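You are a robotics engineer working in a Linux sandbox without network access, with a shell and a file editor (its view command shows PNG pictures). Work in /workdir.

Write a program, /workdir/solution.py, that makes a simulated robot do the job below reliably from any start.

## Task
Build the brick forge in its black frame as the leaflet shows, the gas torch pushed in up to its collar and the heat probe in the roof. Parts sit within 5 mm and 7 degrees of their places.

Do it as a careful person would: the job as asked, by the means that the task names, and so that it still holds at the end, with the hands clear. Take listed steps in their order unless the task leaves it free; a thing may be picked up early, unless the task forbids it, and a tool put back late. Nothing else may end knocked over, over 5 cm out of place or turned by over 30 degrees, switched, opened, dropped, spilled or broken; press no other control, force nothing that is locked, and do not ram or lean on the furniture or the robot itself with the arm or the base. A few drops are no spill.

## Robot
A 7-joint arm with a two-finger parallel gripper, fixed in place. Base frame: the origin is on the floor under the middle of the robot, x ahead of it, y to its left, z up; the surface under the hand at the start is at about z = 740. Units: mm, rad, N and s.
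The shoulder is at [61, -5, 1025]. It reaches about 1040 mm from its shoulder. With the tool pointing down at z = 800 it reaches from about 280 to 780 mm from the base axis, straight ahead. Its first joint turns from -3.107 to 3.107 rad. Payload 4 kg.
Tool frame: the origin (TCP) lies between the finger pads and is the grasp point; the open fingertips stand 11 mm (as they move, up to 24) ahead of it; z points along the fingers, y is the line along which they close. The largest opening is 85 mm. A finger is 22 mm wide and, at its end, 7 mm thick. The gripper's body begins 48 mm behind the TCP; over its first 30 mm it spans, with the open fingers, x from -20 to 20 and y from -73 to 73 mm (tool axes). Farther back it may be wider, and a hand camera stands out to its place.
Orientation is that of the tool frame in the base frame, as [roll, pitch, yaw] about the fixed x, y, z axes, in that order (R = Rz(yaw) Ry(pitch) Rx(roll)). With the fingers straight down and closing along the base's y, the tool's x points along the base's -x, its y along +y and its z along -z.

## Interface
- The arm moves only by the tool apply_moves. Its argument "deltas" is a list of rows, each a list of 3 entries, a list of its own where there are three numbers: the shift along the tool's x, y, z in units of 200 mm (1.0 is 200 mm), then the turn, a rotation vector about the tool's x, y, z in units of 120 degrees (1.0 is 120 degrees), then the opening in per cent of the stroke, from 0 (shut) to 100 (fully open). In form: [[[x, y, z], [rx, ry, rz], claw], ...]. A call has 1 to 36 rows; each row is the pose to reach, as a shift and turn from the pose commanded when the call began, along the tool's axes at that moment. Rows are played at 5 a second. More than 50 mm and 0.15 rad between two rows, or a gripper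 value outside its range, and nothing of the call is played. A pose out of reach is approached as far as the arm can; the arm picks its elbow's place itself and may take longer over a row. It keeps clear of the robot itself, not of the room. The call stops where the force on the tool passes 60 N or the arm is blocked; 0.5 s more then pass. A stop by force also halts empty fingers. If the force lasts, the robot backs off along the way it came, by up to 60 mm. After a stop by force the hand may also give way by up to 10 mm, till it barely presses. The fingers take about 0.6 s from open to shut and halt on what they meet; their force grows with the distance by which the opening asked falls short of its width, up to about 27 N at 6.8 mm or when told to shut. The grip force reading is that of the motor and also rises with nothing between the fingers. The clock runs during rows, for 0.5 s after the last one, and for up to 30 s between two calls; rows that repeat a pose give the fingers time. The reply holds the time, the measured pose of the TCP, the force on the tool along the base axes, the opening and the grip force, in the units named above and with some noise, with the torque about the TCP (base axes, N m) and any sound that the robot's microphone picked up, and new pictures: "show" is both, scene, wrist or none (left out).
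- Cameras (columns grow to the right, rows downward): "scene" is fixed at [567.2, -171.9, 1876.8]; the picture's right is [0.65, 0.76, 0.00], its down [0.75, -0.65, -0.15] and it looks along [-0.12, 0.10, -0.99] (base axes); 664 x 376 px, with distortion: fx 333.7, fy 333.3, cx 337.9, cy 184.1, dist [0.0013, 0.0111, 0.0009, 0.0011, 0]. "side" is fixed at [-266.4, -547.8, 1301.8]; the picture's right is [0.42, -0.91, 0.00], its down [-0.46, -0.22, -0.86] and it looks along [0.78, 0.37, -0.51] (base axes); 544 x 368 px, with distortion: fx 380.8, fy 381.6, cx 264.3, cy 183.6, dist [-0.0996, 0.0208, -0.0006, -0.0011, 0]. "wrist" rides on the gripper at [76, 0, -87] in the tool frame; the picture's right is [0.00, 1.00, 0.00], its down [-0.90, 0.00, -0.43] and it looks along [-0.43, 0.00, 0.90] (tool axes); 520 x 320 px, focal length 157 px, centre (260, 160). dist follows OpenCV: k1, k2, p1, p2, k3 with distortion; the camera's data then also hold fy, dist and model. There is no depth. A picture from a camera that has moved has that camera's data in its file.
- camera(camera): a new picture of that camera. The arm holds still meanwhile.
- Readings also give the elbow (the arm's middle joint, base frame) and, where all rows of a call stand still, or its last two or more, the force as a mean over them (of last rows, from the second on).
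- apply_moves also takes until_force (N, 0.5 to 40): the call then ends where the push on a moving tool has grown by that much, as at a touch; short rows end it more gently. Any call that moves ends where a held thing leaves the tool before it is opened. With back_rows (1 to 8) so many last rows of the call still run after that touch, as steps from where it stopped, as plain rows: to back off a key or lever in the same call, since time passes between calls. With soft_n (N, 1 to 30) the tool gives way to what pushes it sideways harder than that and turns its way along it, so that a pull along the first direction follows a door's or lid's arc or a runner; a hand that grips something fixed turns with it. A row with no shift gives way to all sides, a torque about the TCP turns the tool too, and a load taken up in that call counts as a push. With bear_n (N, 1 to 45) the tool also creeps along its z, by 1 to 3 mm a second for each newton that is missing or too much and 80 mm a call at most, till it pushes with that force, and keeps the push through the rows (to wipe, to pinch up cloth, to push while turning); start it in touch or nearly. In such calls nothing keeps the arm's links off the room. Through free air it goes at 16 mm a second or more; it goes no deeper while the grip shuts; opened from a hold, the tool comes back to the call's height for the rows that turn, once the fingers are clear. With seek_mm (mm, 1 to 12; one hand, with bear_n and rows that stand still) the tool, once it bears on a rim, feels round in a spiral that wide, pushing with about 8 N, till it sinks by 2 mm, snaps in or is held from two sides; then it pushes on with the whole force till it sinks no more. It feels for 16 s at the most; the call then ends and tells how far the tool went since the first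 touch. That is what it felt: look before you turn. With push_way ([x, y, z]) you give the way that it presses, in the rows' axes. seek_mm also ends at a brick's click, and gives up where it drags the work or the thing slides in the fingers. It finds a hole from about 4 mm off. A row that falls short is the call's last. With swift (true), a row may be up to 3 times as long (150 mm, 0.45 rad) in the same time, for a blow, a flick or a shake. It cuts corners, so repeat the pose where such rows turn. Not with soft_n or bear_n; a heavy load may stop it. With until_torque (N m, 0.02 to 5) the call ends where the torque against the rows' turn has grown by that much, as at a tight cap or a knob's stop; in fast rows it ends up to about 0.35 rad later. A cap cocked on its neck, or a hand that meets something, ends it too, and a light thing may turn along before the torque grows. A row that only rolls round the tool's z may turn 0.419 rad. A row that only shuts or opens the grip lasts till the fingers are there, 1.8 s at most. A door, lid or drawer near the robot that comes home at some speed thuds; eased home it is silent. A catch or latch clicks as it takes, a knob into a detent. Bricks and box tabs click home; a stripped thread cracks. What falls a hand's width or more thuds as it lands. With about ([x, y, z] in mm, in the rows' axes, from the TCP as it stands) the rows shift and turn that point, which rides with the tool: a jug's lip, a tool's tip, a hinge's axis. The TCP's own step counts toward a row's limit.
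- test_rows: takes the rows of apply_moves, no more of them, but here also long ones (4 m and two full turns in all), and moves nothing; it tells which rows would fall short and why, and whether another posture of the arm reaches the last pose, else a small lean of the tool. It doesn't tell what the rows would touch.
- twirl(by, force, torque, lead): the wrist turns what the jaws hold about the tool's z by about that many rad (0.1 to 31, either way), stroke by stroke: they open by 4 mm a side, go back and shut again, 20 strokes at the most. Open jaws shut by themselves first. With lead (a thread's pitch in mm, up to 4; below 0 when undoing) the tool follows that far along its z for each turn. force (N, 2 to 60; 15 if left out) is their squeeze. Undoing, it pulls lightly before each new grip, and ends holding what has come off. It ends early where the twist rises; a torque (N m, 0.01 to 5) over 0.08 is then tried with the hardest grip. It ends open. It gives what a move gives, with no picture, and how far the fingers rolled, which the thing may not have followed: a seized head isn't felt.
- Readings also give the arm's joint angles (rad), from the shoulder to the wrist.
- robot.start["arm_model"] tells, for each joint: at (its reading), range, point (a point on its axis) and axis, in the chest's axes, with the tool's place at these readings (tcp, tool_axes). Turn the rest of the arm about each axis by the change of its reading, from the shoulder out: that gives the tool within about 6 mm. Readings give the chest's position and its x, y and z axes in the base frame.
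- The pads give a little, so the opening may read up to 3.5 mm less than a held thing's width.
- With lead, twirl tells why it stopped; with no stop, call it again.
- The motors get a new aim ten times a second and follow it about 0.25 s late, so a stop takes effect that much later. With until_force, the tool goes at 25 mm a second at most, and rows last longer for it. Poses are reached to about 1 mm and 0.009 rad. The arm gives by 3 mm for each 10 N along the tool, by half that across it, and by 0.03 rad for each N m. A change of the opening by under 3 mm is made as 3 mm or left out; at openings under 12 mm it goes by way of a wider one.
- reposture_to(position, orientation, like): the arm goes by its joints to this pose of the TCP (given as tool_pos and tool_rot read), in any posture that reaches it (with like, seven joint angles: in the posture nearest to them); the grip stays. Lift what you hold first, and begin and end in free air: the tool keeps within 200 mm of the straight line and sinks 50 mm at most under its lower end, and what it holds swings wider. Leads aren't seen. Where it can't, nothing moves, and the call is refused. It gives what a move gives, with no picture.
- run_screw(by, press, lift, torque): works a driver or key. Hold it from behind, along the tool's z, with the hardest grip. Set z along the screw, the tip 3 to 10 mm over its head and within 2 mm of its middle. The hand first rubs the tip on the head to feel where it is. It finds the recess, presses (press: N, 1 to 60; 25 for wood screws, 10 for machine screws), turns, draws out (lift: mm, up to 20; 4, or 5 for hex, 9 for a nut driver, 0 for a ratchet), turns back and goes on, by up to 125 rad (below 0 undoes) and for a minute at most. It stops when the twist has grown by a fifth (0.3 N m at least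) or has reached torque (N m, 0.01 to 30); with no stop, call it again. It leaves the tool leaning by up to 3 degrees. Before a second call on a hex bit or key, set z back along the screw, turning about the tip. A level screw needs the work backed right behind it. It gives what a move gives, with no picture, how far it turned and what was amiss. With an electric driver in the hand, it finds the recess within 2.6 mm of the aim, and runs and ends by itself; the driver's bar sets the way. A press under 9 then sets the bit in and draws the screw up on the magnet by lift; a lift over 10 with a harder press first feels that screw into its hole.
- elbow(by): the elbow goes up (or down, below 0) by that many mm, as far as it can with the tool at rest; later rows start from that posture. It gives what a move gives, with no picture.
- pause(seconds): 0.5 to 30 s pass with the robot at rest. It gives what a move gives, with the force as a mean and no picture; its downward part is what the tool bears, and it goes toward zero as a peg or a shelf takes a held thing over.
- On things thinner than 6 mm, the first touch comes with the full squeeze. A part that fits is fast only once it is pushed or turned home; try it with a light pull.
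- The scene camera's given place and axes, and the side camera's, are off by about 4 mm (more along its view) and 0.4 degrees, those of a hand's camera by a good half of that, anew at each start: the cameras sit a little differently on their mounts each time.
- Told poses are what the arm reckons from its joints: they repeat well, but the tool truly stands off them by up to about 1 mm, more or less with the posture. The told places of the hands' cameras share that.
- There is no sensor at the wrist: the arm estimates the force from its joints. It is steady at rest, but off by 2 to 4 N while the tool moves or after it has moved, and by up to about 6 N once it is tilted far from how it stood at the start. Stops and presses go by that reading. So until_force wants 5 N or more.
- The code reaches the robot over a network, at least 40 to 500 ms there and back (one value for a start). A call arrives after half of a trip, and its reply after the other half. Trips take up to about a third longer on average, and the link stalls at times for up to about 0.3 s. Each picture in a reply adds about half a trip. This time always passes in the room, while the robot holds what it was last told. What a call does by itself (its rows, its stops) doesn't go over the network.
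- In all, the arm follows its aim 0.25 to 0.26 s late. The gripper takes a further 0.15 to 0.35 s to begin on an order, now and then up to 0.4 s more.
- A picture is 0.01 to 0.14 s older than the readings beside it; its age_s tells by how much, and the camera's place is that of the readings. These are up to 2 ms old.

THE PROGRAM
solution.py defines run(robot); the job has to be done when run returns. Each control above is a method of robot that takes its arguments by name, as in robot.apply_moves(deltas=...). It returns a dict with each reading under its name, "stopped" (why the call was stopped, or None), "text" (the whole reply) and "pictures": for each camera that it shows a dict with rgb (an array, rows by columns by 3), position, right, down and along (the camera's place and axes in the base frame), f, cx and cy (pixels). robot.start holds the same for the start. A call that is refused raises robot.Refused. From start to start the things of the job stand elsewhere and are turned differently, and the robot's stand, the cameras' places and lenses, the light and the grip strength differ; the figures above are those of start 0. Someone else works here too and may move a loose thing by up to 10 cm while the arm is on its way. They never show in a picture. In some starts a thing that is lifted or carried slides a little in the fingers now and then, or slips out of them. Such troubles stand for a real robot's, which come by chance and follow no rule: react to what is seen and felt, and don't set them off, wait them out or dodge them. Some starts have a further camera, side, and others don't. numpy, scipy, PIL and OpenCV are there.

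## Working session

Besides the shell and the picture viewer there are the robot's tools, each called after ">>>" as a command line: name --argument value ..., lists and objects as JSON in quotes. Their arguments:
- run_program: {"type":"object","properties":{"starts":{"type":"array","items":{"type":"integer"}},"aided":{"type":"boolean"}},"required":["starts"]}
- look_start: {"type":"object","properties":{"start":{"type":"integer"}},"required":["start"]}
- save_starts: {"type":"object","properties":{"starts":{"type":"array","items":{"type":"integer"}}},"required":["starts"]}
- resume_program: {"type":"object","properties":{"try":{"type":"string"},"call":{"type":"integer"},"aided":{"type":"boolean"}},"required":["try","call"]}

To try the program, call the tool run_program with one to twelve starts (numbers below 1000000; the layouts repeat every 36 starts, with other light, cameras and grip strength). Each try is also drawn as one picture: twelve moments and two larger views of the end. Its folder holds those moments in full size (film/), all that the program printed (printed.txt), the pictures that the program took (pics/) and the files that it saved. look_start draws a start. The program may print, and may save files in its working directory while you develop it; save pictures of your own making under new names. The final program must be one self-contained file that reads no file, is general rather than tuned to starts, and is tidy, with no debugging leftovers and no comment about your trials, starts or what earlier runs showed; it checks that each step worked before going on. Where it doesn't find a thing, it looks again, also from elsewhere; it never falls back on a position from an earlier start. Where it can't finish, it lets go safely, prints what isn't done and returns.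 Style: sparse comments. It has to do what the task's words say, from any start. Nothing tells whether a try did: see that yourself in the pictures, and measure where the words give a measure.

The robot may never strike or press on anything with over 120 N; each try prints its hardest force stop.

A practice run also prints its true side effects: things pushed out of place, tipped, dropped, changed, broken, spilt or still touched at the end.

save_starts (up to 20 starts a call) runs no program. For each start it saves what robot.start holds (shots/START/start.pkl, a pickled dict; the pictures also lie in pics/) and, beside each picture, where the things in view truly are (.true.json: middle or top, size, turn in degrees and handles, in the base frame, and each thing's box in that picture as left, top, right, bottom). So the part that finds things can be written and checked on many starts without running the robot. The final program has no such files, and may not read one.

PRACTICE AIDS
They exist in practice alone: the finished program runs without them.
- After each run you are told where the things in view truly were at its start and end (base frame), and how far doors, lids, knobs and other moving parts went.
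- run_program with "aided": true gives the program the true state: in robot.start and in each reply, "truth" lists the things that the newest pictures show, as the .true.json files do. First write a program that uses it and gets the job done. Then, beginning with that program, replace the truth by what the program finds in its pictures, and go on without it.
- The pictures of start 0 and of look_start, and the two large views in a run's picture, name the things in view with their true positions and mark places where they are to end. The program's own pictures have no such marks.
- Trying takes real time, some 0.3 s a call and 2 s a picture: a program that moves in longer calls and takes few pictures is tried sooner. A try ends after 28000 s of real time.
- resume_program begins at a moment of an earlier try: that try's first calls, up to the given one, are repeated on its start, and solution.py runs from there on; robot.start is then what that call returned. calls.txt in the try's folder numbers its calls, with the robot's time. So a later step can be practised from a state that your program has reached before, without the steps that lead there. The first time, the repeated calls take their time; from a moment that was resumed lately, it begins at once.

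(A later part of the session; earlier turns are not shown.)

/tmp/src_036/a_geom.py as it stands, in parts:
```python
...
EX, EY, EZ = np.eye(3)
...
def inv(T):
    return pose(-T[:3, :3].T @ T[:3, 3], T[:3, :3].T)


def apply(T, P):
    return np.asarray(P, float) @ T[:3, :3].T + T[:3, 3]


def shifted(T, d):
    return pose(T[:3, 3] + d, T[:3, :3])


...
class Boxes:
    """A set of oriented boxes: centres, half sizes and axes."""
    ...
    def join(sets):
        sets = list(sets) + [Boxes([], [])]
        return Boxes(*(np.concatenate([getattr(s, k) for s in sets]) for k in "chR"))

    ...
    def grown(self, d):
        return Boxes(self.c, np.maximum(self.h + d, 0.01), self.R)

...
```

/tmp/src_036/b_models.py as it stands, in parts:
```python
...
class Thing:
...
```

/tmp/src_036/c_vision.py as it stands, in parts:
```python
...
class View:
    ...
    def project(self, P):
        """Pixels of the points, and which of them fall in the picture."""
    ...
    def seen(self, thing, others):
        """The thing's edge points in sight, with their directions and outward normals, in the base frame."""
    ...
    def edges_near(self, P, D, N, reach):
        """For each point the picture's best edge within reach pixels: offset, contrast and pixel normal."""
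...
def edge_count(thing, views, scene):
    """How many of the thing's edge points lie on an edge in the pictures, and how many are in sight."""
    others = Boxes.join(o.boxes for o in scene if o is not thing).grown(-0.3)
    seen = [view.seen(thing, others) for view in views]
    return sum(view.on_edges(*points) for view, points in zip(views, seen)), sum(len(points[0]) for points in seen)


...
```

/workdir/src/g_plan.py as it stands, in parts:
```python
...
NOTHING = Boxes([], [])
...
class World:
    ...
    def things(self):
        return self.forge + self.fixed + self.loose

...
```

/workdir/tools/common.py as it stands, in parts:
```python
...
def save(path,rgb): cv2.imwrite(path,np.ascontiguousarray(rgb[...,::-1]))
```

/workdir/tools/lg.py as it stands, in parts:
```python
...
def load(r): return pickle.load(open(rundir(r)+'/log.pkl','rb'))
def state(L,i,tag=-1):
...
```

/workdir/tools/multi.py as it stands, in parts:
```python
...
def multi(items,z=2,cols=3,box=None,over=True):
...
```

View /workdir/runs/037_start155/film.png

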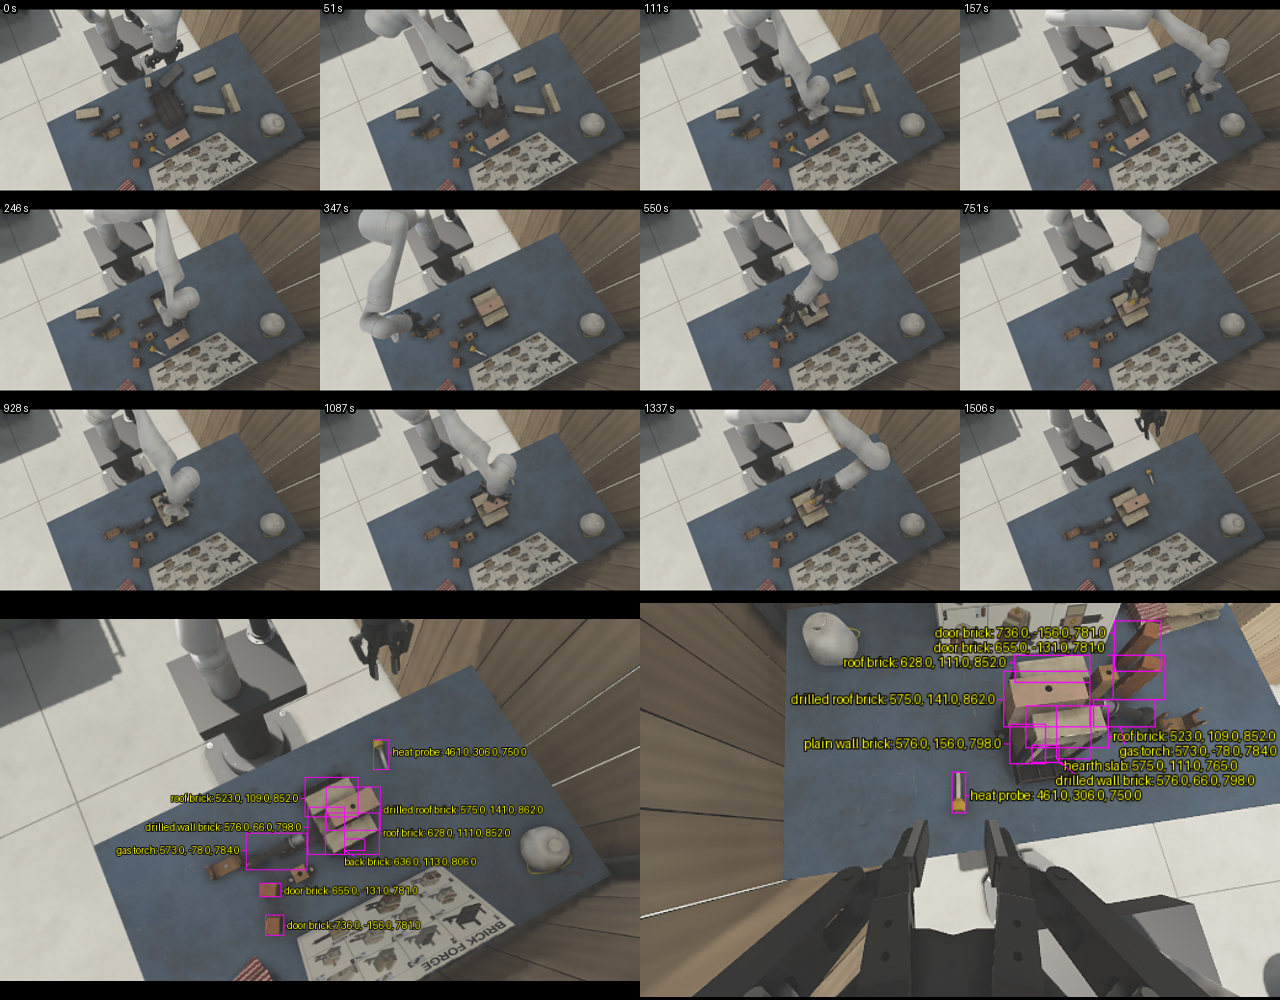

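```bash
cd /workdir; cat src/e_detect.py | sed -n 255,383p; cat src/c_vision.py | sed -n 60,207p; cat tools/multi.py
```

```text
                total, weight = total + value * ok, weight + ok
        mask = np.uint8((total < 0.12 * weight) & (weight >= 2) & ~self.taken)
        count, labels = cv2.connectedComponents(cv2.morphologyEx(mask, cv2.MORPH_OPEN, np.ones((8, 8))))
        found = []
        for k in range(1, count):
            centre, size, angle = cv2.minAreaRect(np.float32(self.P[labels == k][:, :2]))
            white = self.columns("steel", 13, lit=False)[labels == k].mean() > 0.4
            height = 70 if white else 36
            shape = Shape("clutter", Boxes([0, 0, height / 2], [size[0] / 2 + 2, size[1] / 2 + 2, height / 2]))
            found.append(Thing(shape, flat(*centre, np.radians(angle))))
        return found


def slide(thing, views, scene):
    """A brick's long edges fit wherever it lies along them, so one that fits poorly is tried at other such places."""
    axis, others = thing.T[:3, thing.shape.boxes.h[0].argmax()], [t for t in scene if t is not thing]
    before = support(thing, views, others)
    if thing.shape.is_round or abs(axis[2]) > 0.1 or not 0 < before < 0.87:
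        return
    twins = [Thing(thing.shape, shifted(thing.T, d * axis)) for d in range(-60, 61, 2) if abs(d) > 4]
    twin = max(twins, key=lambda t: np.dot(edge_count(t, views, others), (2, -1)))
    fit([twin], [spread((1, 1, 0.1), (1e-3, 1e-3, 0.01))], views, others, (2, 1.5))
    if support(twin, views, others) > max(before + 0.1, 0.7):
        thing.T, thing.hole = twin.T, np.zeros(2)


def hole_signs(thing, axis, radius, views, scene):
    """How unlike their surroundings the middles of the two faces across the axis look, times a weight; that weight."""
    others = Boxes.join(t.boxes for t in scene if t is not thing)
    circle = np.roll([(0, np.cos(a), np.sin(a)) for a in np.arange(12) * np.pi / 6], axis, 1)
    total = np.zeros(2)
    for view in views:
        eye = apply(inv(thing.T), view.T[:3, 3])
        face = np.eye(3)[axis] * np.sign(eye) * thing.shape.boxes.h[0]
        weight = unit(eye - face)[axis] * np.sign(eye[axis]) - 0.1
        P = apply(thing.T, face + np.concatenate([circle * r for r in (0.3 * radius, 0.6 * radius, radius + 9)]))
        tone, ok = view.sample(view.tone, P)
        if weight > 0 and ok.all() and not others.hide(view.T[:3, 3], P).any():
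            total += weight * np.array([np.abs(tone[:24] - np.median(tone[24:], 0))[:, :2].sum(1).mean(), 1])
    return total


def note_holes(thing, views, scene):
    """Gathers the signs of a wall's hole, and rolls the square roof brick so that its z axis follows its hole."""
    if thing.shape is WALL:
        thing.hole = thing.hole + hole_signs(thing, 1, 13.5, views, scene)
    elif thing.shape is CROWN:
        x, z = (hole_signs(thing, axis, 6, views, scene) for axis in (0, 2))
        if (x[0] - 0.1 * x[1]) - (z[0] - 0.1 * z[1]) > 0.02:
            thing.T = thing.T @ pose(R=rot(EY * np.pi / 2))


def shows_through(thing, views, scene):
    """Whether the views show the edges of neighbours that the thing would hide if it were there."""
    others, good, total = [t for t in scene if t is not thing], 0, 0
    for other in (t for t in others if t.shape.colour and np.linalg.norm(t.at - thing.at) < 160):
        screen = Boxes.join(t.boxes for t in others if t is not other).grown(-0.3)
        for view in views:
            P, D, N = view.seen(other, screen)
            hidden = thing.boxes.grown(-4).hide(view.T[:3, 3], P)
            good, total = good + view.on_edges(P[hidden], D[hidden], N[hidden]), total + hidden.sum()
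    return good > 0.55 * (total + 15 * len(views))


def stays(thing, views, scene):
    """Whether the views show the thing where it was."""
    twin, others = Thing(thing.shape, thing.T), [t for t in scene if t is not thing]
    fit([twin], [spread(1.0, 0.01)], views, others, (2, 1.5))
    return support(twin, views, others) + 0.3 * agreement(twin, views, others) > 0.88 \
        and not shows_through(twin, views, others)


def agreement(thing, views, scene, credit=0):
    """The share of the thing's inside in sight that has its colours; so many points are taken on credit."""
    if not thing.shape.is_round:
        marks = [(thing.shape.colour, CUBE * (thing.shape.boxes.h[0] - 4))]
    else:
        marks = [(colour, np.outer(xs, EX)) for colour, xs, side, _ in thing.shape.marks if not side]
    others = Boxes.join(t.boxes for t in scene if t is not thing)
    good = total = credit
    for view, (colour, P) in itertools.product(views, marks):
        P = apply(thing.T, P)
        value, ok = view.sample(np.maximum(view.like(colour), 0.6 - view.like("table")), P)
        ok &= ~others.hide(view.T[:3, 3], P)
        good, total = good + value[ok].sum(), total + ok.sum()
    return good / (total + 0.5)


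def track_held(thing, pads, view, scene):
    """Fits a held thing anew; tells whether it could be made out. The pads' x axis points down, z is their normal.

    Sliding down is the likeliest change, swivelling and sliding sideways need more of the picture to speak for them."""
    guess = thing.T

    def trial(down, aside=0, angle=0, play=(0.6, 0.4, 0.03), reaches=()):
        thing.T = pads @ pose((down, aside, 0), rot(EZ * angle)) @ inv(pads) @ guess
        tie = spread((*play[:2], 0.4), (0.005, 0.005, play[2]), pads[:3, :3], pads[:3, 3] - thing.at)
        fit([thing], [tie], [view], scene, reaches)
        good, total = edge_count(thing, [view], scene)
        D = inv(pads) @ thing.T @ inv(guess) @ pads
        change = np.array([*D[:2, 3], rotvec(D[:3, :3])[2]]) / (1.5, 1.0, 0.04)
        score = (good - 1.5 * (total - good)) / 4 - np.log(1 + change ** 2) @ (0.8, 1.5, 1.5)
        return score, good / (total + 3), thing.T

    slides = sorted(range(-3, 20), key=lambda down: -trial(down)[0])[:2]
    tries = [trial(down, reaches=(3, 2, 1.5, 1.5)) for down in {0, *slides}]
    tries += [trial(slides[0], play=(3, 3, 0.1), reaches=(6, 4, 2, 1.5))]
    half = np.abs(thing.shape.boxes.corners() @ guess[:3, :3].T @ pads[:3, 1]).max()
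    sideways = max(np.outer(np.arange(6, half + 9, 1.5), (1, -1)).ravel(), key=lambda aside: trial(0, aside)[0])
    tries += [trial(0, sideways, play=(1, 2, 0.03), reaches=(3, 2, 1.5, 1.5))]
    offsets = ((0, 0), (9, 0), (18, 0), (0, 9), (0, -9), (0, 24), (0, -24))
    for angle, offset in itertools.product((0, 0.15, -0.15, 0.35, -0.35), offsets):
        if max(tries, key=lambda t: t[0])[1] < 0.75:
            tries.append(trial(*offset, angle, (6, 6, 0.2), (12, 8, 5, 3, 2, 1.5)))
    _, share, thing.T = max(tries, key=lambda t: t[0])
    seen = share > 0.5 and share / 2 + agreement(thing, [view], scene, 3) > (0.75 if thing.shape.is_round else 0.9)
    thing.T = thing.T if seen else guess
    return seen


def strange_spots(view, about, world):
    """Where the view shows, near the point, something on the table that no known thing explains."""
    P = grid(flat(*about[:2], 0), (135, 135))
    mask = view.uncovered(Boxes.join(t.boxes for t in world.things).grown(6), view.open)
    value, ok = view.sample(view.like("table"), P, mask)
    ok &= (np.abs(apply(inv(world.table), P)[..., :2]) < world.half - 20).all(2)
    odd = cv2.morphologyEx(np.uint8(ok & (value < 0.1)), cv2.MORPH_OPEN, np.ones((4, 4)))
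    count, labels, stats, _ = cv2.connectedComponentsWithStats(odd)
    return [P[labels == k].mean(0) for k in range(1, count) if stats[k, cv2.CC_STAT_AREA] > 50]

    def depths(self, boxes):
        """For each pixel the distance to the nearest of the boxes."""
        depth, eye = np.full(self.open.shape, 1e4, np.float32), self.T[:3, 3]
        for k in range(len(boxes.c)):
            v, u = np.nonzero(self.uncovered(boxes.pick([k]), self.open) < self.open)
            rays = unit(np.column_stack([(np.column_stack([u, v]) - self.centre) / self.focal, np.ones(len(u))]))
            depth[v, u] = np.minimum(depth[v, u], boxes.pick([k]).entry(eye, apply(self.T, rays)))
        return depth

    def like(self, colour, lit=False):
        """For each pixel, from 0 to 1, how well it matches the colour; with lit, as on a face turned up."""
        if (colour, lit) not in self.maps:
            light, shade, tolerance = PALETTE[colour]
            scale = np.float32([0.09, tolerance, 0.3 * tolerance + 0.002])
            d = (self.tone - np.float32(self.camera.table + light)) / scale
            way = np.float32(np.subtract(shade, light)) / scale
            d -= np.clip(d @ way / (way @ way), 0, 0.2 if lit else 1)[..., None] * way
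            self.maps[colour, lit] = 1 / (1 + ((d * d).sum(2) / 6) ** 3)
        return self.maps[colour, lit]

    def project(self, P):
        """Pixels of the points, and which of them fall in the picture."""
        c = apply(inv(self.T), P)
        xy = c[..., :2] / np.maximum(c[..., 2:], 1.0)
        r2 = (xy ** 2).sum(-1, keepdims=True)
        if self.dist is not None:
            k1, k2, p1, p2, k3 = self.dist
            x, y = xy[..., :1], xy[..., 1:]
            xy = xy * (1 + r2 * (k1 + r2 * (k2 + r2 * k3))) + np.concatenate(
                [2 * p1 * x * y + p2 * (r2 + 2 * x * x), p1 * (r2 + 2 * y * y) + 2 * p2 * x * y], -1)
        uv = xy * self.focal + self.centre
        within = (uv > 2).all(-1) & (uv < np.array(self.rgb.shape[1::-1]) - 3).all(-1)
        return uv, within & (c[..., 2] > 20) & (r2[..., 0] < 4)

    def sample(self, image, P, mask=None):
        """The image's values where the points fall, and which of them the hand or the mask leaves in sight."""
        uv, within = self.project(P)
        u, v = np.moveaxis(np.where(within[..., None], uv + 0.5, 0).astype(int), -1, 0)
        return image[v, u], within & ((self.open if mask is None else mask)[v, u] > 0)

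    def seen(self, thing, others):
        """The thing's edge points in sight, with their directions and outward normals, in the base frame."""
        eye = self.T[:3, 3]
        P, D, N = thing.shape.contour(apply(inv(thing.T), eye), thing.T[2, :3])
        P, D, N = apply(thing.T, P), D @ thing.T[:3, :3].T, N @ thing.T[:3, :3].T
        keep = self.project(P)[1]
        keep[keep] = ~self.blind.hide(eye, P[keep])
        keep[keep] = ~others.hide(eye, P[keep])
        return P[keep], D[keep], N[keep]

    def edges_near(self, P, D, N, reach):
        """For each point the picture's best edge within reach pixels: offset, contrast and pixel normal."""
        uv = self.project(P)[0]
        along = unit(self.project(P + D)[0] - uv)
        across = along[:, ::-1] * [1, -1]
        across *= np.sign(((self.project(P + 0.5 * N)[0] - uv) * across).sum(1, keepdims=True))
        s = np.arange(-reach - 1, reach + 1.01, 0.5)
        line = 0
        for a in (-1.2, 0, 1.2):
            q = (uv[:, None] + across[:, None] * s[:, None] + a * along[:, None]).astype(np.float32)
            line = line + cv2.remap(self.rgb, q[..., 0], q[..., 1], cv2.INTER_CUBIC, borderMode=cv2.BORDER_REPLICATE)
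        step, level = line[:, 2:] - line[:, :-2], line.mean((1, 2))[:, None] + 30
        grey = step.mean(2, keepdims=True)
        g = np.sqrt(grey[..., 0] ** 2 + 3 * ((step - grey) ** 2).sum(2)) / level
        s = s[1:-1]
        peak = np.pad((g[:, 1:-1] >= g[:, :-2]) & (g[:, 1:-1] > g[:, 2:]), ((0, 0), (1, 1)))
        j = np.clip((peak * np.sqrt(g) * np.exp(-0.6 * (s / reach) ** 2)).argmax(1), 1, len(s) - 2)
        i = np.arange(len(j))
        a, b, c = g[i, j - 1], g[i, j], g[i, j + 1]
        offset = s[j] + 0.5 * np.clip((a - c) / (2 * (a - 2 * b + c) - 1e-9), -1, 1)
        return offset, b * peak[i, j], across

    def on_edges(self, P, D, N):
        """How many of the points lie on an edge of the picture."""
        if not len(P):
            return 0
        offset, contrast, _ = self.edges_near(P, D, N, 2.5)
        return ((np.abs(offset) < 1) & (contrast > 0.035)).sum()

    def misfit(self, thing, others, about, reach):
        """The edge points' offsets in pixels, their weights, and how they change with the thing and the camera."""
        P, D, N = self.seen(thing, others)
        if len(P) < 4:
            return np.zeros((0, 12)), np.zeros(0), np.zeros(0)
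        offset, contrast, across = self.edges_near(P, D, N, reach)
        uv = self.project(P)[0]
        g = np.column_stack([((self.project(P + 0.1 * e)[0] - uv) * across).sum(1) * 10 for e in np.eye(3)])
        eye, R = self.T[:3, 3], self.T[:3, :3]
        J = np.hstack([g, np.cross(P - about, g), -g @ R, -np.cross(P - eye, g) @ R])
        return J, np.clip(contrast / 0.08 - 0.25, 0, 1) / (1 + (offset / (0.3 * reach)) ** 2), offset


def spread(shift, turn, axes=np.eye(3), lever=(0, 0, 0)):
    """The stiffness that ties a fit to its first guess, from the spreads expected along and about the axes.

    The lever leads from the thing's middle to the point whose shift is meant."""
    A = np.kron(np.eye(2), axes.T)
    A[:3, 3:] = axes.T @ np.cross(np.eye(3), lever).T
    return A.T @ np.diag(np.r_[np.broadcast_to(shift, 3), np.broadcast_to(turn, 3)] ** -2.0) @ A


STANDING = spread((30, 30, 0.02), (1e-4, 1e-4, 0.5))
FREE = spread(15.0, 0.2)


def fit(groups, ties, views, scene=(), reaches=(5, 3, 2, 1.5, 1.5), mount_tie=None):
    """Moves things or rigid lists of them, and with a tie for it the camera, till their edges lie on those seen."""
    groups = [g if isinstance(g, list) else [g] for g in groups]
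    everything = list(dict.fromkeys(itertools.chain(scene, *groups)))
    first = [g[0].T for g in groups]
    mount, n = views[0].camera.mount, 6 * len(groups)
    for reach in reaches:
        H, b = np.zeros((n + 6, n + 6)), np.zeros(n + 6)
        for k, group in enumerate(groups):
            own = slice(6 * k, 6 * k + 6)
            index = np.r_[own, n:n + 6]
            for thing in group:
                others = Boxes.join(o.boxes for o in everything if o is not thing).grown(-0.3)
                for view in views:
                    J, w, offset = view.misfit(thing, others, group[0].at, reach)
                    H[np.ix_(index, index)] += (J.T * w) @ J
                    b[index] += (J.T * w) @ offset
            H[own, own] += ties[k]
            b[own] -= ties[k] @ np.r_[group[0].at - first[k][:3, 3], rotvec(group[0].T[:3, :3] @ first[k][:3, :3].T)]
        if mount_tie is not None:
            H[n:, n:] += mount_tie
            b[n:] -= mount_tie @ mount
            x = np.linalg.solve(H, b)
            mount += x[n:]
        else:
            x = np.linalg.solve(H[:n, :n], b[:n])
        for group, d in zip(groups, x.reshape(-1, 6)):
            about = group[0].at
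            for thing in group:
                thing.T = shifted(turned(thing.T, d[3:], about), d[:3])


def edge_count(thing, views, scene):
    """How many of the thing's edge points lie on an edge in the pictures, and how many are in sight."""
    others = Boxes.join(o.boxes for o in scene if o is not thing).grown(-0.3)
    seen = [view.seen(thing, others) for view in views]
    return sum(view.on_edges(*points) for view, points in zip(views, seen)), sum(len(points[0]) for points in seen)


def support(thing, views, scene):
    good, total = edge_count(thing, views, scene)
    return good / max(total + 5, 30)
from lg import *
def multi(items,z=2,cols=3,box=None,over=True):
    ims=[]
    for r,i,*tag in items:
        L=load(r); v,things,n=state(L,i,tag[0] if tag else -1)
        im=overlay(v,[t for t in things if t.name!='clutter'] if over else [],z); im=np.uint8(255*(im/255)**0.8)
        if box: im=im[int(box[1]*z):int(box[3]*z),int(box[0]*z):int(box[2]*z)].copy()
        cv2.putText(im,f'{r} {i} {n["tag"]}',(4,16),0,0.5,(0,255,0),1); ims.append(im)
    while len(ims)%cols: ims.append(0*ims[0])
    save('/tmp/s.png',np.vstack([np.hstack(ims[k:k+cols]) for k in range(0,len(ims),cols)]))
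```

```bash
cd /workdir/tools; python3 - <<'E'
from multi import *
r='037_start155'
multi([(r,51,'pre-held'),(r,51,'held'),(r,52,'pre-held'),(r,52,'held')],2,2)
E
```

```text
(no output)
```

View /tmp/s.png

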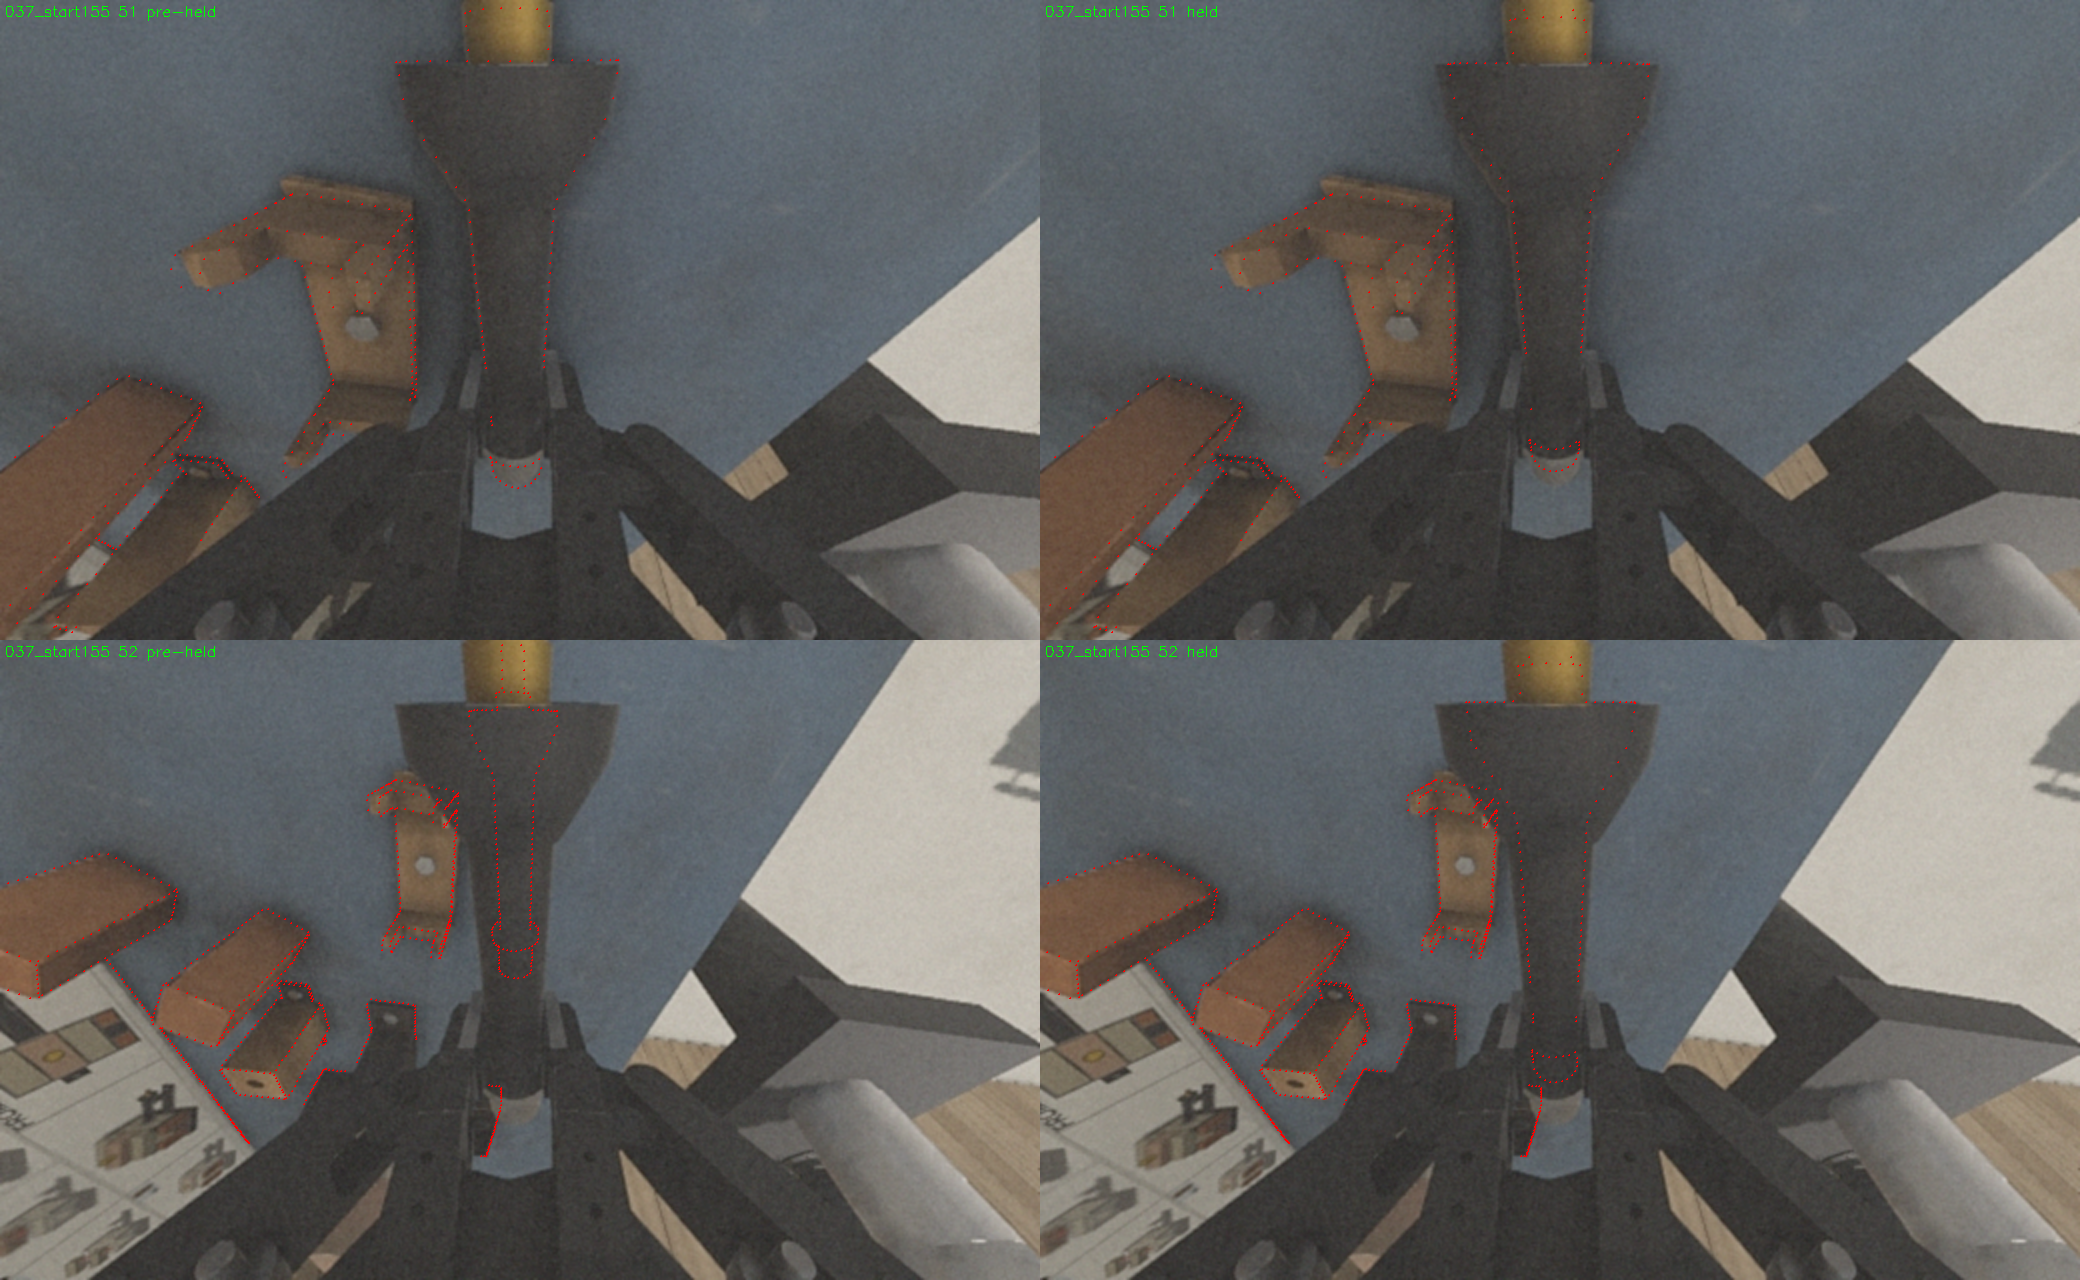

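```bash
cd /workdir; sed -n 1,172p src/b_models.py; sed -n 1,60p src/c_vision.py
```

```text
# ---------------------------------------------------------------- shapes

class Shape:
    """A rigid shape made of boxes, or one turned about its x axis and given as (x, radius) pairs."""

    def __init__(self, name, boxes=None, profile=None, colour=None, marks=(), rests=(), outline_only=False):
        self.name, self.colour, self.marks, self.rests, self.outline_only = name, colour, marks, rests, outline_only
        self.profile = None if profile is None else np.array(profile, float)
        self.is_round = profile is not None
        self.chamfer = 1.5 if rests else 0.0
        if profile is None:
            self.boxes = boxes
            self.edges = box_edges(boxes)
            return
        spans = []
        for (a, ra), (b, rb) in zip(profile, profile[1:]):
            cuts = np.linspace(0, 1, 2 + int(abs(rb - ra) // 4))
            for f, g in zip(cuts, cuts[1:]) if b > a else ():
                r = max(ra + f * (rb - ra), ra + g * (rb - ra))
                spans.append((a + f * (b - a), a + g * (b - a), -r, r, -r, r))
        square = Boxes.spans(spans)
        slim = Boxes(square.c, square.h * [1, 0.97, 0.5])
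        self.boxes = Boxes.join(slim.at(pose(R=rot(EX * k * np.pi / 4))) for k in range(4))

    def inside(self, P):
        x, r = self.profile.T
        return np.hypot(P[..., 1], P[..., 2]) < np.interp(P[..., 0], x + 1e-6 * np.arange(len(x)), r, 0, 0) - 0.25

    def end_on(self, eye):
        """Whether the eye looks along a long shape, so that its end hides the rest."""
        if self.is_round:
            return unit(eye - EX * self.profile[0, 0] * 0.8)[0] < -0.92
        half = self.boxes.h[0]
        return half.max() > 50 and np.delete(np.abs(eye) - half, half.argmax()).max() < 20

    def hides(self, eye, P):
        if not self.is_round:
            return self.boxes.grown(-0.15).hide(eye, P)
        steps = np.r_[0.7:10:0.7, 10:90:2.0]
        return self.inside(P[:, None] + unit(eye - P)[:, None] * steps[:, None]).any(1)

    def contour(self, eye, up):
        """The edge points that an eye, given in the shape's axes, sees; their directions and outward normals."""
        if not self.is_round:
            P, D, N1, N2 = self.edges
            a, b = ((unit(eye - P) * N).sum(1) for N in (N1, N2))
            keep = (np.maximum(a, b) > 0.05) & ((a * b < 0) | (not self.outline_only))
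            # A chamfer shows its outer rim in the outline, and its shaded rim between two faces.
            share = np.where(a * b < 0, np.abs(a) > np.abs(b), 0.5 + (N1 - N2) @ up / 2).clip(0, 1)[:, None]
            cut, N = self.chamfer * (share * N1 + (1 - share) * N2), N1 + N2
        else:
            P, D, N = self.round_contour(eye)
            keep, cut = np.ones(len(P), bool), 0
        keep[keep] = ~self.hides(eye, P[keep])
        P, D, N = (P - cut)[keep], D[keep], N[keep]
        across = unit(np.cross(D, eye - P))
        N = across * np.sign((across * N).sum(1, keepdims=True))
        if self.outline_only:
            keep = ~self.boxes.hide(eye, eye + 3 * (P + 2.0 * N - eye))
            P, D, N = P[keep], D[keep], N[keep]
        return P, D, N

    def round_contour(self, eye):
        rows = []
        off, bearing = max(np.hypot(eye[1], eye[2]), 1e-6), np.arctan2(eye[2], eye[1])
        for (a, ra), (b, rb) in zip(self.profile, self.profile[1:]):
            if b - a >= 4:
                slope, n = (rb - ra) / (b - a), int((b - a) // 3)
                for x in a + (np.arange(n) + 0.5) * (b - a) / n:
                    r = ra + slope * (x - a)
                    c = (r + slope * (eye[0] - x)) / off
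                    for phi in (bearing + np.arccos(c), bearing - np.arccos(c)) if abs(c) < 1 else ():
                        out = np.array([0, np.cos(phi), np.sin(phi)])
                        rows.append([EX * x + r * out, unit(EX + slope * out), out - slope * EX])
        for before, (x, r), after in zip(self.profile, self.profile[1:], self.profile[2:]):
            u, v = unit((x, r) - before), unit(after - (x, r))
            if u[0] * v[1] - u[1] * v[0] < -0.3:
                for phi in np.linspace(0, 2 * np.pi, max(8, int(2 * r)), endpoint=False):
                    out = np.array([0, np.cos(phi), np.sin(phi)])
                    p, n1, n2 = EX * x + r * out, u[0] * out - u[1] * EX, v[0] * out - v[1] * EX
                    if np.dot(eye - p, n1) * np.dot(eye - p, n2) < 0:
                        rows.append([p, np.cross(EX, out), n1 + n2])
        return np.array(rows).reshape(-1, 3, 3).transpose(1, 0, 2)


def brick(name, size, colour):
    half = np.array(size) / 2
    turns = [rot(w * np.pi / 2) for w in (0 * EX, EX, EY, 2 * EX, -EX, -EY)]
    rests = [pose(EZ * (np.abs(R[2]) @ half), R) for R in turns]
    return Shape(name, Boxes([0, 0, 0], half), colour=colour, rests=rests)


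def mirrored(rows):
    return [r for x0, x1, y0, y1, z0, z1 in rows for r in ((x0, x1, y0, y1, z0, z1), (x0, x1, -y1, -y0, z0, z1))]


EYE = (76, 0, -87)


def fingertip(opening):
    """How far the fingertips stand ahead of the TCP."""
    return np.sqrt(57.3 ** 2 - (opening / 2 - 5.5) ** 2) - 32.9


@functools.lru_cache(maxsize=None)
def hand(opening, camera=True):
    """The gripper, its camera and the wrist in the tool frame."""
    h, tip = opening / 2, fingertip(opening)
    root, joint = np.array([0, 13.2, -77.5]), np.array([0, h + 7.5, tip - 44.5])
    crank = np.array([0, 30.6, -83.5]) + rot(EX * (0.7 - np.arcsin((h - 5.5) / 57.3))) @ [0, 31.5, -3.75]
    heel = joint + [0, 18, -6.5]
    links = [(root, joint, 19.5, 6), (crank, heel, 13.5, 5.5), (heel, joint + [0, 0, 8], 13.5, 5.5),
             (crank, np.array([0, 30.6, -83.5]), 12, 7)]
    side = Boxes.join([Boxes((a + b) / 2, [wide, thick, np.linalg.norm(b - a) / 2 + 0.7 * thick],
                             facing(a, b - a, EX)[:3, :3]) for a, b, wide, thick in links]
                      + [Boxes.spans([(-11, 11, h, h + 7.5, tip - 20, tip), (-11, 11, h, h + 9, tip - 38, tip - 20)])])
    body = [(-37, 37, -20, 20, -90, -65.5), (-35, 35, -40, 40, -105, -72)]
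    if camera:
        body += [(-38, 38, -44, 44, -150, -88), (36, 98, -23, 23, -125, -76), (-47, 47, -47, 47, -330, -145),
                 (30, 85, -48, 48, -205, -145)]
    return Boxes.join([side, side.at(pose(R=rot(EZ * np.pi))), Boxes.spans(body)])


class Thing:
    def __init__(self, shape, T):
        self.shape, self.T, self.name = shape, T, shape.name
        self.hole = np.zeros(2)

    @property
    def boxes(self):
        return self.shape.boxes.at(self.T)

    @property
    def at(self):
        return self.T[:3, 3]


# The frame's axes: x toward its back, y away from the torch rest, origin on the table under the chamber's middle.
FLOOR, LEDGE, RIM, POST = 14.0, 19.5, 27.0, 110.0
CRADLED = 36.0
FRAME = Shape("frame", Boxes.spans(mirrored([
    (-117, 80, 61.5, 64.5, 0, RIM), (-77, 77, 28.3, 62, 0, LEDGE), (-115, -79, 16.5, 19.5, 0, 23.5),
    (63.5, 80, 61.5, 64.5, 0, POST), (77, 80, 49, 64.5, 0, POST),
    (-80, -63.5, 61.5, 64.5, 0, POST), (-80, -77, 49, 64.5, 0, POST)]) + [
    (-117, 80, -64.5, 64.5, 0, FLOOR), (77, 80, -64.5, 64.5, 0, 50), (-80, -77, -64.5, 64.5, 0, 23.5),
    (-117, -114, -64.5, 64.5, 0, RIM), (-20, 20, -185, 90, 0, 4.5), (-18, 18, -152, -144, 0, 47),
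    (-18, -11.3, -152, -144, 0, 63), (11.3, 18, -152, -144, 0, 63)]), colour="iron", outline_only=True)
HOLDER = Shape("probe stand", Boxes.spans([(-18, 18, -18, 18, 0, 70), (-12, 12, -40, 40, 0, 3)]), colour="wood")
CRADLE = Shape("torch stand", Boxes.spans(mirrored([
    (-17, 17, 36, 44, 0, 25), (-17, -12, 36, 44, 0, 44), (12, 17, 36, 44, 0, 44)]) + [(-17, 17, -44, 44, 0, 6)]),
    colour="wood")
LEAFLET = Shape("leaflet", Boxes([0, 0, 151], [1, 210, 151]).at(pose(R=rot(EY * 0.506))), outline_only=True)

HEARTH = brick("hearth slab", (152, 55, 22), "slate")
WALL = brick("wall brick", (152, 32, 76), "sand")
BACK = brick("back brick", (32, 54, 59.5), "sand")
ROOF = brick("roof brick", (48, 121, 32), "sand")
CROWN = brick("drilled roof brick", (52, 121, 52), "pink")
DOOR = brick("door brick", (32, 40, 82), "red")
# Both point along +x. Marks: a colour, where along the axis and how far beside it, and its weight.
TORCH = Shape("gas torch", profile=[
    (-90, 0), (-90, 4.8), (-75, 4.8), (-75, 7.5), (-68.5, 7.5), (-68.5, 20.5), (-61.2, 20.5), (-42, 10.5), (54, 10.5),
    (54, 16.6), (59.5, 16.6), (59.5, 12.5), (89, 12.5), (90, 11.5), (90, 0)], marks=[
    ("steel", (66, 75, 84), 0, 0.45), ("iron", range(-64, 50, 8), 0, 0.4), ("brass", (-85, -78), 0, 0.25),
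    ("iron", range(-35, 50, 12), 22, -0.2)], rests=[pose(EZ * 18.7, rot(EY * 0.029))])
PROBE = Shape("heat probe", profile=[
    (-44.5, 0), (-44.5, 12), (-42, 14), (-26.5, 14), (-26.5, 9), (-19.5, 9), (-19.5, 5), (39.8, 5), (44.5, 1.5),
    (44.5, 0)], marks=[("yellow", (-39, -31), 0, 0.5), ("steel", range(-12, 40, 7), 0, 0.5)],
    rests=[pose(EZ * 10.4, rot(EY * 0.135))])
PARTS = {WALL: 2, CROWN: 1, ROOF: 2, HEARTH: 1, DOOR: 2, BACK: 1, PROBE: 1, TORCH: 1}


# ---------------------------------------------------------------- pictures

# Colours in full light and in shade against the table's: log brightness, log red/blue, log green.
PALETTE = {
    "table": ((0.12, 0.0, 0.0), (-0.6, -0.02, 0.0), 0.05),
    "sand": ((0.5, 0.42, 0.04), (-0.55, 0.28, 0.012), 0.04),
    "pink": ((0.45, 0.51, -0.014), (-0.5, 0.36, -0.028), 0.04),
    "red": ((0.1, 0.86, -0.03), (-0.65, 0.52, -0.045), 0.08),
    "slate": ((0.03, 0.21, 0.0), (-0.65, 0.17, -0.01), 0.035),
    "iron": ((-0.3, 0.27, -0.015), (-1.1, 0.2, -0.01), 0.06),
    "wood": ((0.15, 0.72, 0.04), (-0.6, 0.52, 0.01), 0.06),
    "steel": ((0.9, 0.23, 0.0), (0.17, 0.22, 0.0), 0.05),
    "brass": ((0.1, 0.8, 0.09), (-0.35, 0.55, 0.05), 0.11),
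    "yellow": ((0.25, 1.15, 0.3), (-0.5, 0.7, 0.17), 0.16)}


class Camera:
    """What the pictures of one camera share: the correction of its place, in its own axes, and the table's colour."""

    def __init__(self):
        self.mount, self.table = np.zeros(6), np.zeros(3)

    def learn_table(self, views, P):
        """The table is the bluest thing about the points P."""
        tones = np.concatenate([t[ok] for t, ok in (v.sample(v.tone, P) for v in views)])
        self.table = np.median(tones[tones[:, 1] <= np.percentile(tones[:, 1], 12)], 0)
        for _ in range(3):
            self.table = np.median(tones[self.is_table(tones)], 0)

    def is_table(self, tones):
        return np.linalg.norm((tones - self.table) * [0.25, 1, 1], axis=-1) < 0.12


class View:
    def __init__(self, picture, camera, tool=None, opening=85.0):
        self.rgb = picture["rgb"].astype(np.float32)
        self.told = pose(picture["position"], np.column_stack([picture[k] for k in ("right", "down", "along")]))
        self.focal = np.array([picture["f"], picture.get("fy") or picture["f"]])
        self.centre = np.array([picture["cx"], picture["cy"]]) - 0.5
        self.dist = picture.get("dist")
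        self.camera, self.tool, self.maps = camera, tool, {}
        self.blind = Boxes([], []) if tool is None else hand(round(opening), False).grown(1.0).at(tool)
        log = np.log(cv2.GaussianBlur(self.rgb, (0, 0), 0.6) + 2)
        self.tone = np.dstack([log.mean(2), log[..., 0] - log[..., 2], log[..., 1] - (log[..., 0] + log[..., 2]) / 2])
        self.open = self.uncovered(self.blind, np.ones(self.rgb.shape[:2], np.uint8))

    @property
    def T(self):
        return self.told @ pose(self.camera.mount[:3], rot(self.camera.mount[3:]))

    def uncovered(self, boxes, mask):
        mask = mask.copy()
        for corners in boxes.corners():
            if (apply(inv(self.T), corners)[:, 2] > 0).any():
                uv = np.clip(self.project(corners)[0], -5000, 5000)
                cv2.fillConvexPoly(mask, cv2.convexHull(np.int32(uv + 0.5)), 0)
        return mask
```

```bash
cd /workdir/tools; cat hd1.py; cat > tt1.py <<'E'
from lg import *
r,i=sys.argv[1],int(sys.argv[2])
L=load(r); v,things,n=state(L,i,'pre-held')
t=things[n['held']]; G=n['G']; t.T=v.tool@inv(G); guess=t.T
others=Boxes.join(o.boxes for o in things if o is not t).grown(-0.3)
for down in (-3,-2,-1,0,1,2,3,4,6,8,10,14):
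    t.T=shifted(guess,-down*EZ)
    print(down,edge_count(t,[v],things))
t.T=guess
P,D,N=v.seen(t,others); o,c,a=v.edges_near(P,D,N,2.5)
Q=apply(inv(t.T),P)
for q,oo,cc,uv in zip(Q,o,c,v.project(P)[0]): print(q.round(0),uv.round(0),round(oo,1),round(cc,3))
im=cv2.resize(np.uint8(v.rgb[:130,185:325]),None,fx=8,fy=8,interpolation=cv2.INTER_NEAREST); im=np.uint8(np.clip((im-40.)*2.5,0,255))
for uv,oo,aa in zip(v.project(P)[0],o,a):
    p=(uv+0.5-[185,0])*8; cv2.circle(im,tuple(np.int32(p)),2,(255,0,0),-1); cv2.circle(im,tuple(np.int32(p+8*oo*aa)),2,(0,255,0),-1)
save('/tmp/s.png',im)
E
python3 - 037_start155 51 < tt1.py | head -130 | column -c 200
```

```text
from lg import *
rows=[]
for d in sorted(glob.glob('/workdir/runs/03[0145]_*')):
    if '031_start39' in d or '031_start59' in d: continue
    L=load(d)
    for i,p in enumerate(L):
        if 'held' not in [n['tag'] for n in p['notes']]: continue
        v,things,n=state(L,i,'held'); t=things[n['held']]
        c=[x for x in p['truth'] if t.name in x['name']]
        e=min([np.linalg.norm(t.at-x['centre']) for x in c],default=99)
        g,tot=edge_count(t,[v],things); s=g/(tot+3); a=agreement(t,[v],things,3)
        rows.append((s,a,e))
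        if e>5 or s<0.6 or a<(0.6 if t.shape.is_round else 0.72): print(d[-11:],i,t.name[:8],'err',round(e),round(s,2),round(a,2),tot)
print(len(rows))bash: column: command not found
```

View /tmp/s.png

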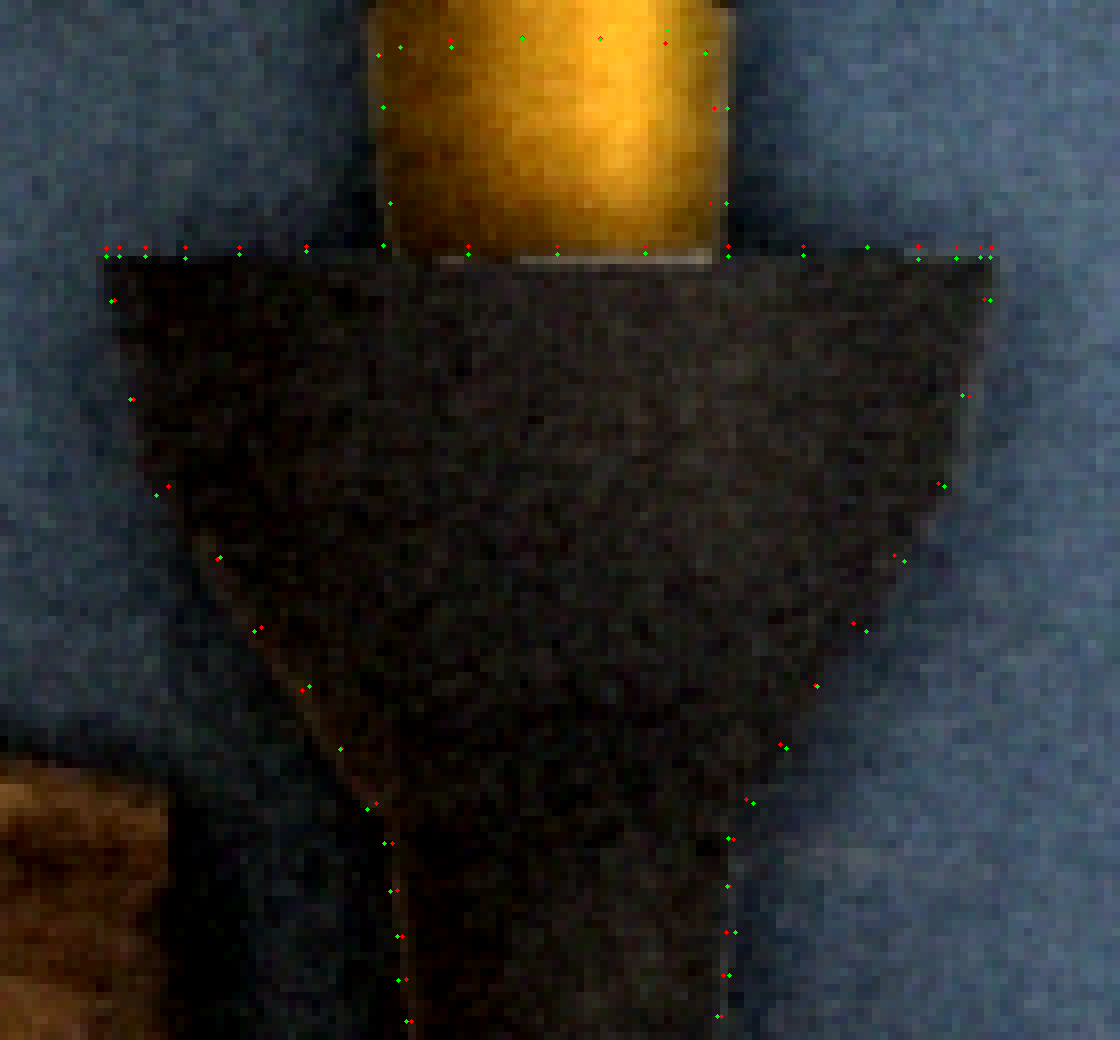

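```bash
cd /workdir/tools; python3 - 037_start155 51 < tt1.py | head -12;  python3 - 037_start155 51 < tt1.py | tail -n +13 | awk '{printf "%s %s | ", $(NF-1), $NF}'; echo; python3 - <<'E'
from lg import *
L=load('037_start155'); v,things,n=state(L,52,'pre-held')
# noise of the edge measure on flat parts
rng=np.random.default_rng(0)
t=things[n['held']]; t.T=v.tool@inv(n['G'])
for down in (-8,-4,0,4,8,14,20,30,40):
    t2=Thing(t.shape,shifted(t.T,-down*EZ))
    P,D,N=v.seen(t2,NOTHING); o,c,a=v.edges_near(P,D,N,2.5)
    print(down,len(P),((abs(o)<1)&(c>0.035)).sum(),np.percentile(c,[10,25,50,75,90]).round(3))
print(v.rgb[30:60,240:280].std((0,1)),v.rgb[30:60,240:280].mean((0,1)))
E
```

```text
-3 (np.int64(69), 111)
-2 (np.int64(67), 111)
-1 (np.int64(71), 111)
0 (np.int64(75), 111)
1 (np.int64(66), 111)
2 (np.int64(64), 110)
3 (np.int64(70), 113)
4 (np.int64(75), 113)
6 (np.int64(83), 113)
8 (np.int64(90), 114)
10 (np.int64(78), 115)
14 (np.int64(65), 114)
-0.0 0.211 | 1.6 0.321 | -0.1 0.183 | 1.9 0.275 | 0.4 0.136 | 0.8 0.084 | 0.4 0.085 | -0.9 0.115 | 1.9 0.138 | 0.9 0.118 | -0.6 0.098 | 1.5 0.068 | 1.0 0.095 | 1.9 0.116 | -1.0 0.142 | 0.2 0.098 | 0.1 0.097 | 0.9 0.084 | 1.4 0.176 | 1.0 0.067 | 1.0 0.118 | -0.6 0.085 | 0.8 0.201 | -0.3 0.097 | 0.6 0.129 | 1.1 0.083 | 1.0 0.147 | 0.7 0.123 | 0.6 0.158 | -0.4 0.121 | 1.0 0.139 | 0.9 0.111 | 0.6 0.136 | 0.6 0.112 | 1.0 0.148 | -0.7 0.105 | 0.6 0.215 | 1.0 0.087 | 0.9 0.202 | 0.7 0.126 | 1.0 0.133 | -0.7 0.131 | 0.7 0.16 | -0.7 0.055 | 1.1 0.157 | -0.8 0.095 | 0.5 0.153 | 0.5 0.123 | 0.9 0.151 | 0.7 0.134 | 0.4 0.151 | 0.9 0.149 | 0.5 0.142 | -2.0 0.084 | 0.9 0.079 | -1.6 0.104 | 1.4 0.101 | -0.4 0.046 | 0.3 0.116 | -1.0 0.166 | -0.6 0.066 | 0.4 0.101 | 0.7 0.102 | 1.4 0.198 | 0.5 0.092 | -0.1 0.118 | -0.5 0.087 | -0.3 0.136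 | -0.3 0.054 | 1.7 0.036 | -0.1 0.025 | -0.1 0.042 | -0.9 0.046 | -0.0 0.034 | 0.0 0.152 | -1.2 0.136 | -1.3 0.188 | -1.4 0.172 | -1.5 0.192 | -0.1 0.136 | -1.1 0.078 | -1.2 0.075 | -0.9 0.282 | -1.0 0.266 | -0.9 0.186 | 0.2 0.053 | -0.5 0.071 | -1.0 0.15 | -1.3 0.161 | -1.1 0.215 | -1.1 0.214 | -1.0 0.155 | -0.5 0.043 | 0.2 0.026 | -1.4 0.046 | -0.8 0.057 | -1.0 0.054 | -0.1 0.048 | -0.0 0.094 | 0.1 0.103 | -0.6 0.138 | -1.1 0.143 | -1.1 0.119 | -0.5 0.097 | -0.6 0.109 | -0.6 0.076 | -1.2 0.101 | -1.6 0.139 | -1.3 0.109 | -0.9 0.128 | -0.5 0.136 | 
-8 111 70 [0.063 0.124 0.192 0.244 0.278]
-4 113 64 [0.047 0.103 0.185 0.255 0.292]
0 114 56 [0.043 0.058 0.152 0.235 0.271]
4 115 58 [0.043 0.066 0.165 0.249 0.289]
8 115 59 [0.042 0.057 0.085 0.227 0.281]
14 119 78 [0.038 0.048 0.069 0.095 0.251]
20 137 83 [0.041 0.051 0.066 0.084 0.236]
30 141 93 [0.043 0.053 0.066 0.081 0.199]
40 150 93 [0.045 0.055 0.065 0.083 0.166]
[8.205186 5.883927 4.530331] [56.970833 54.031666 50.626667]
```

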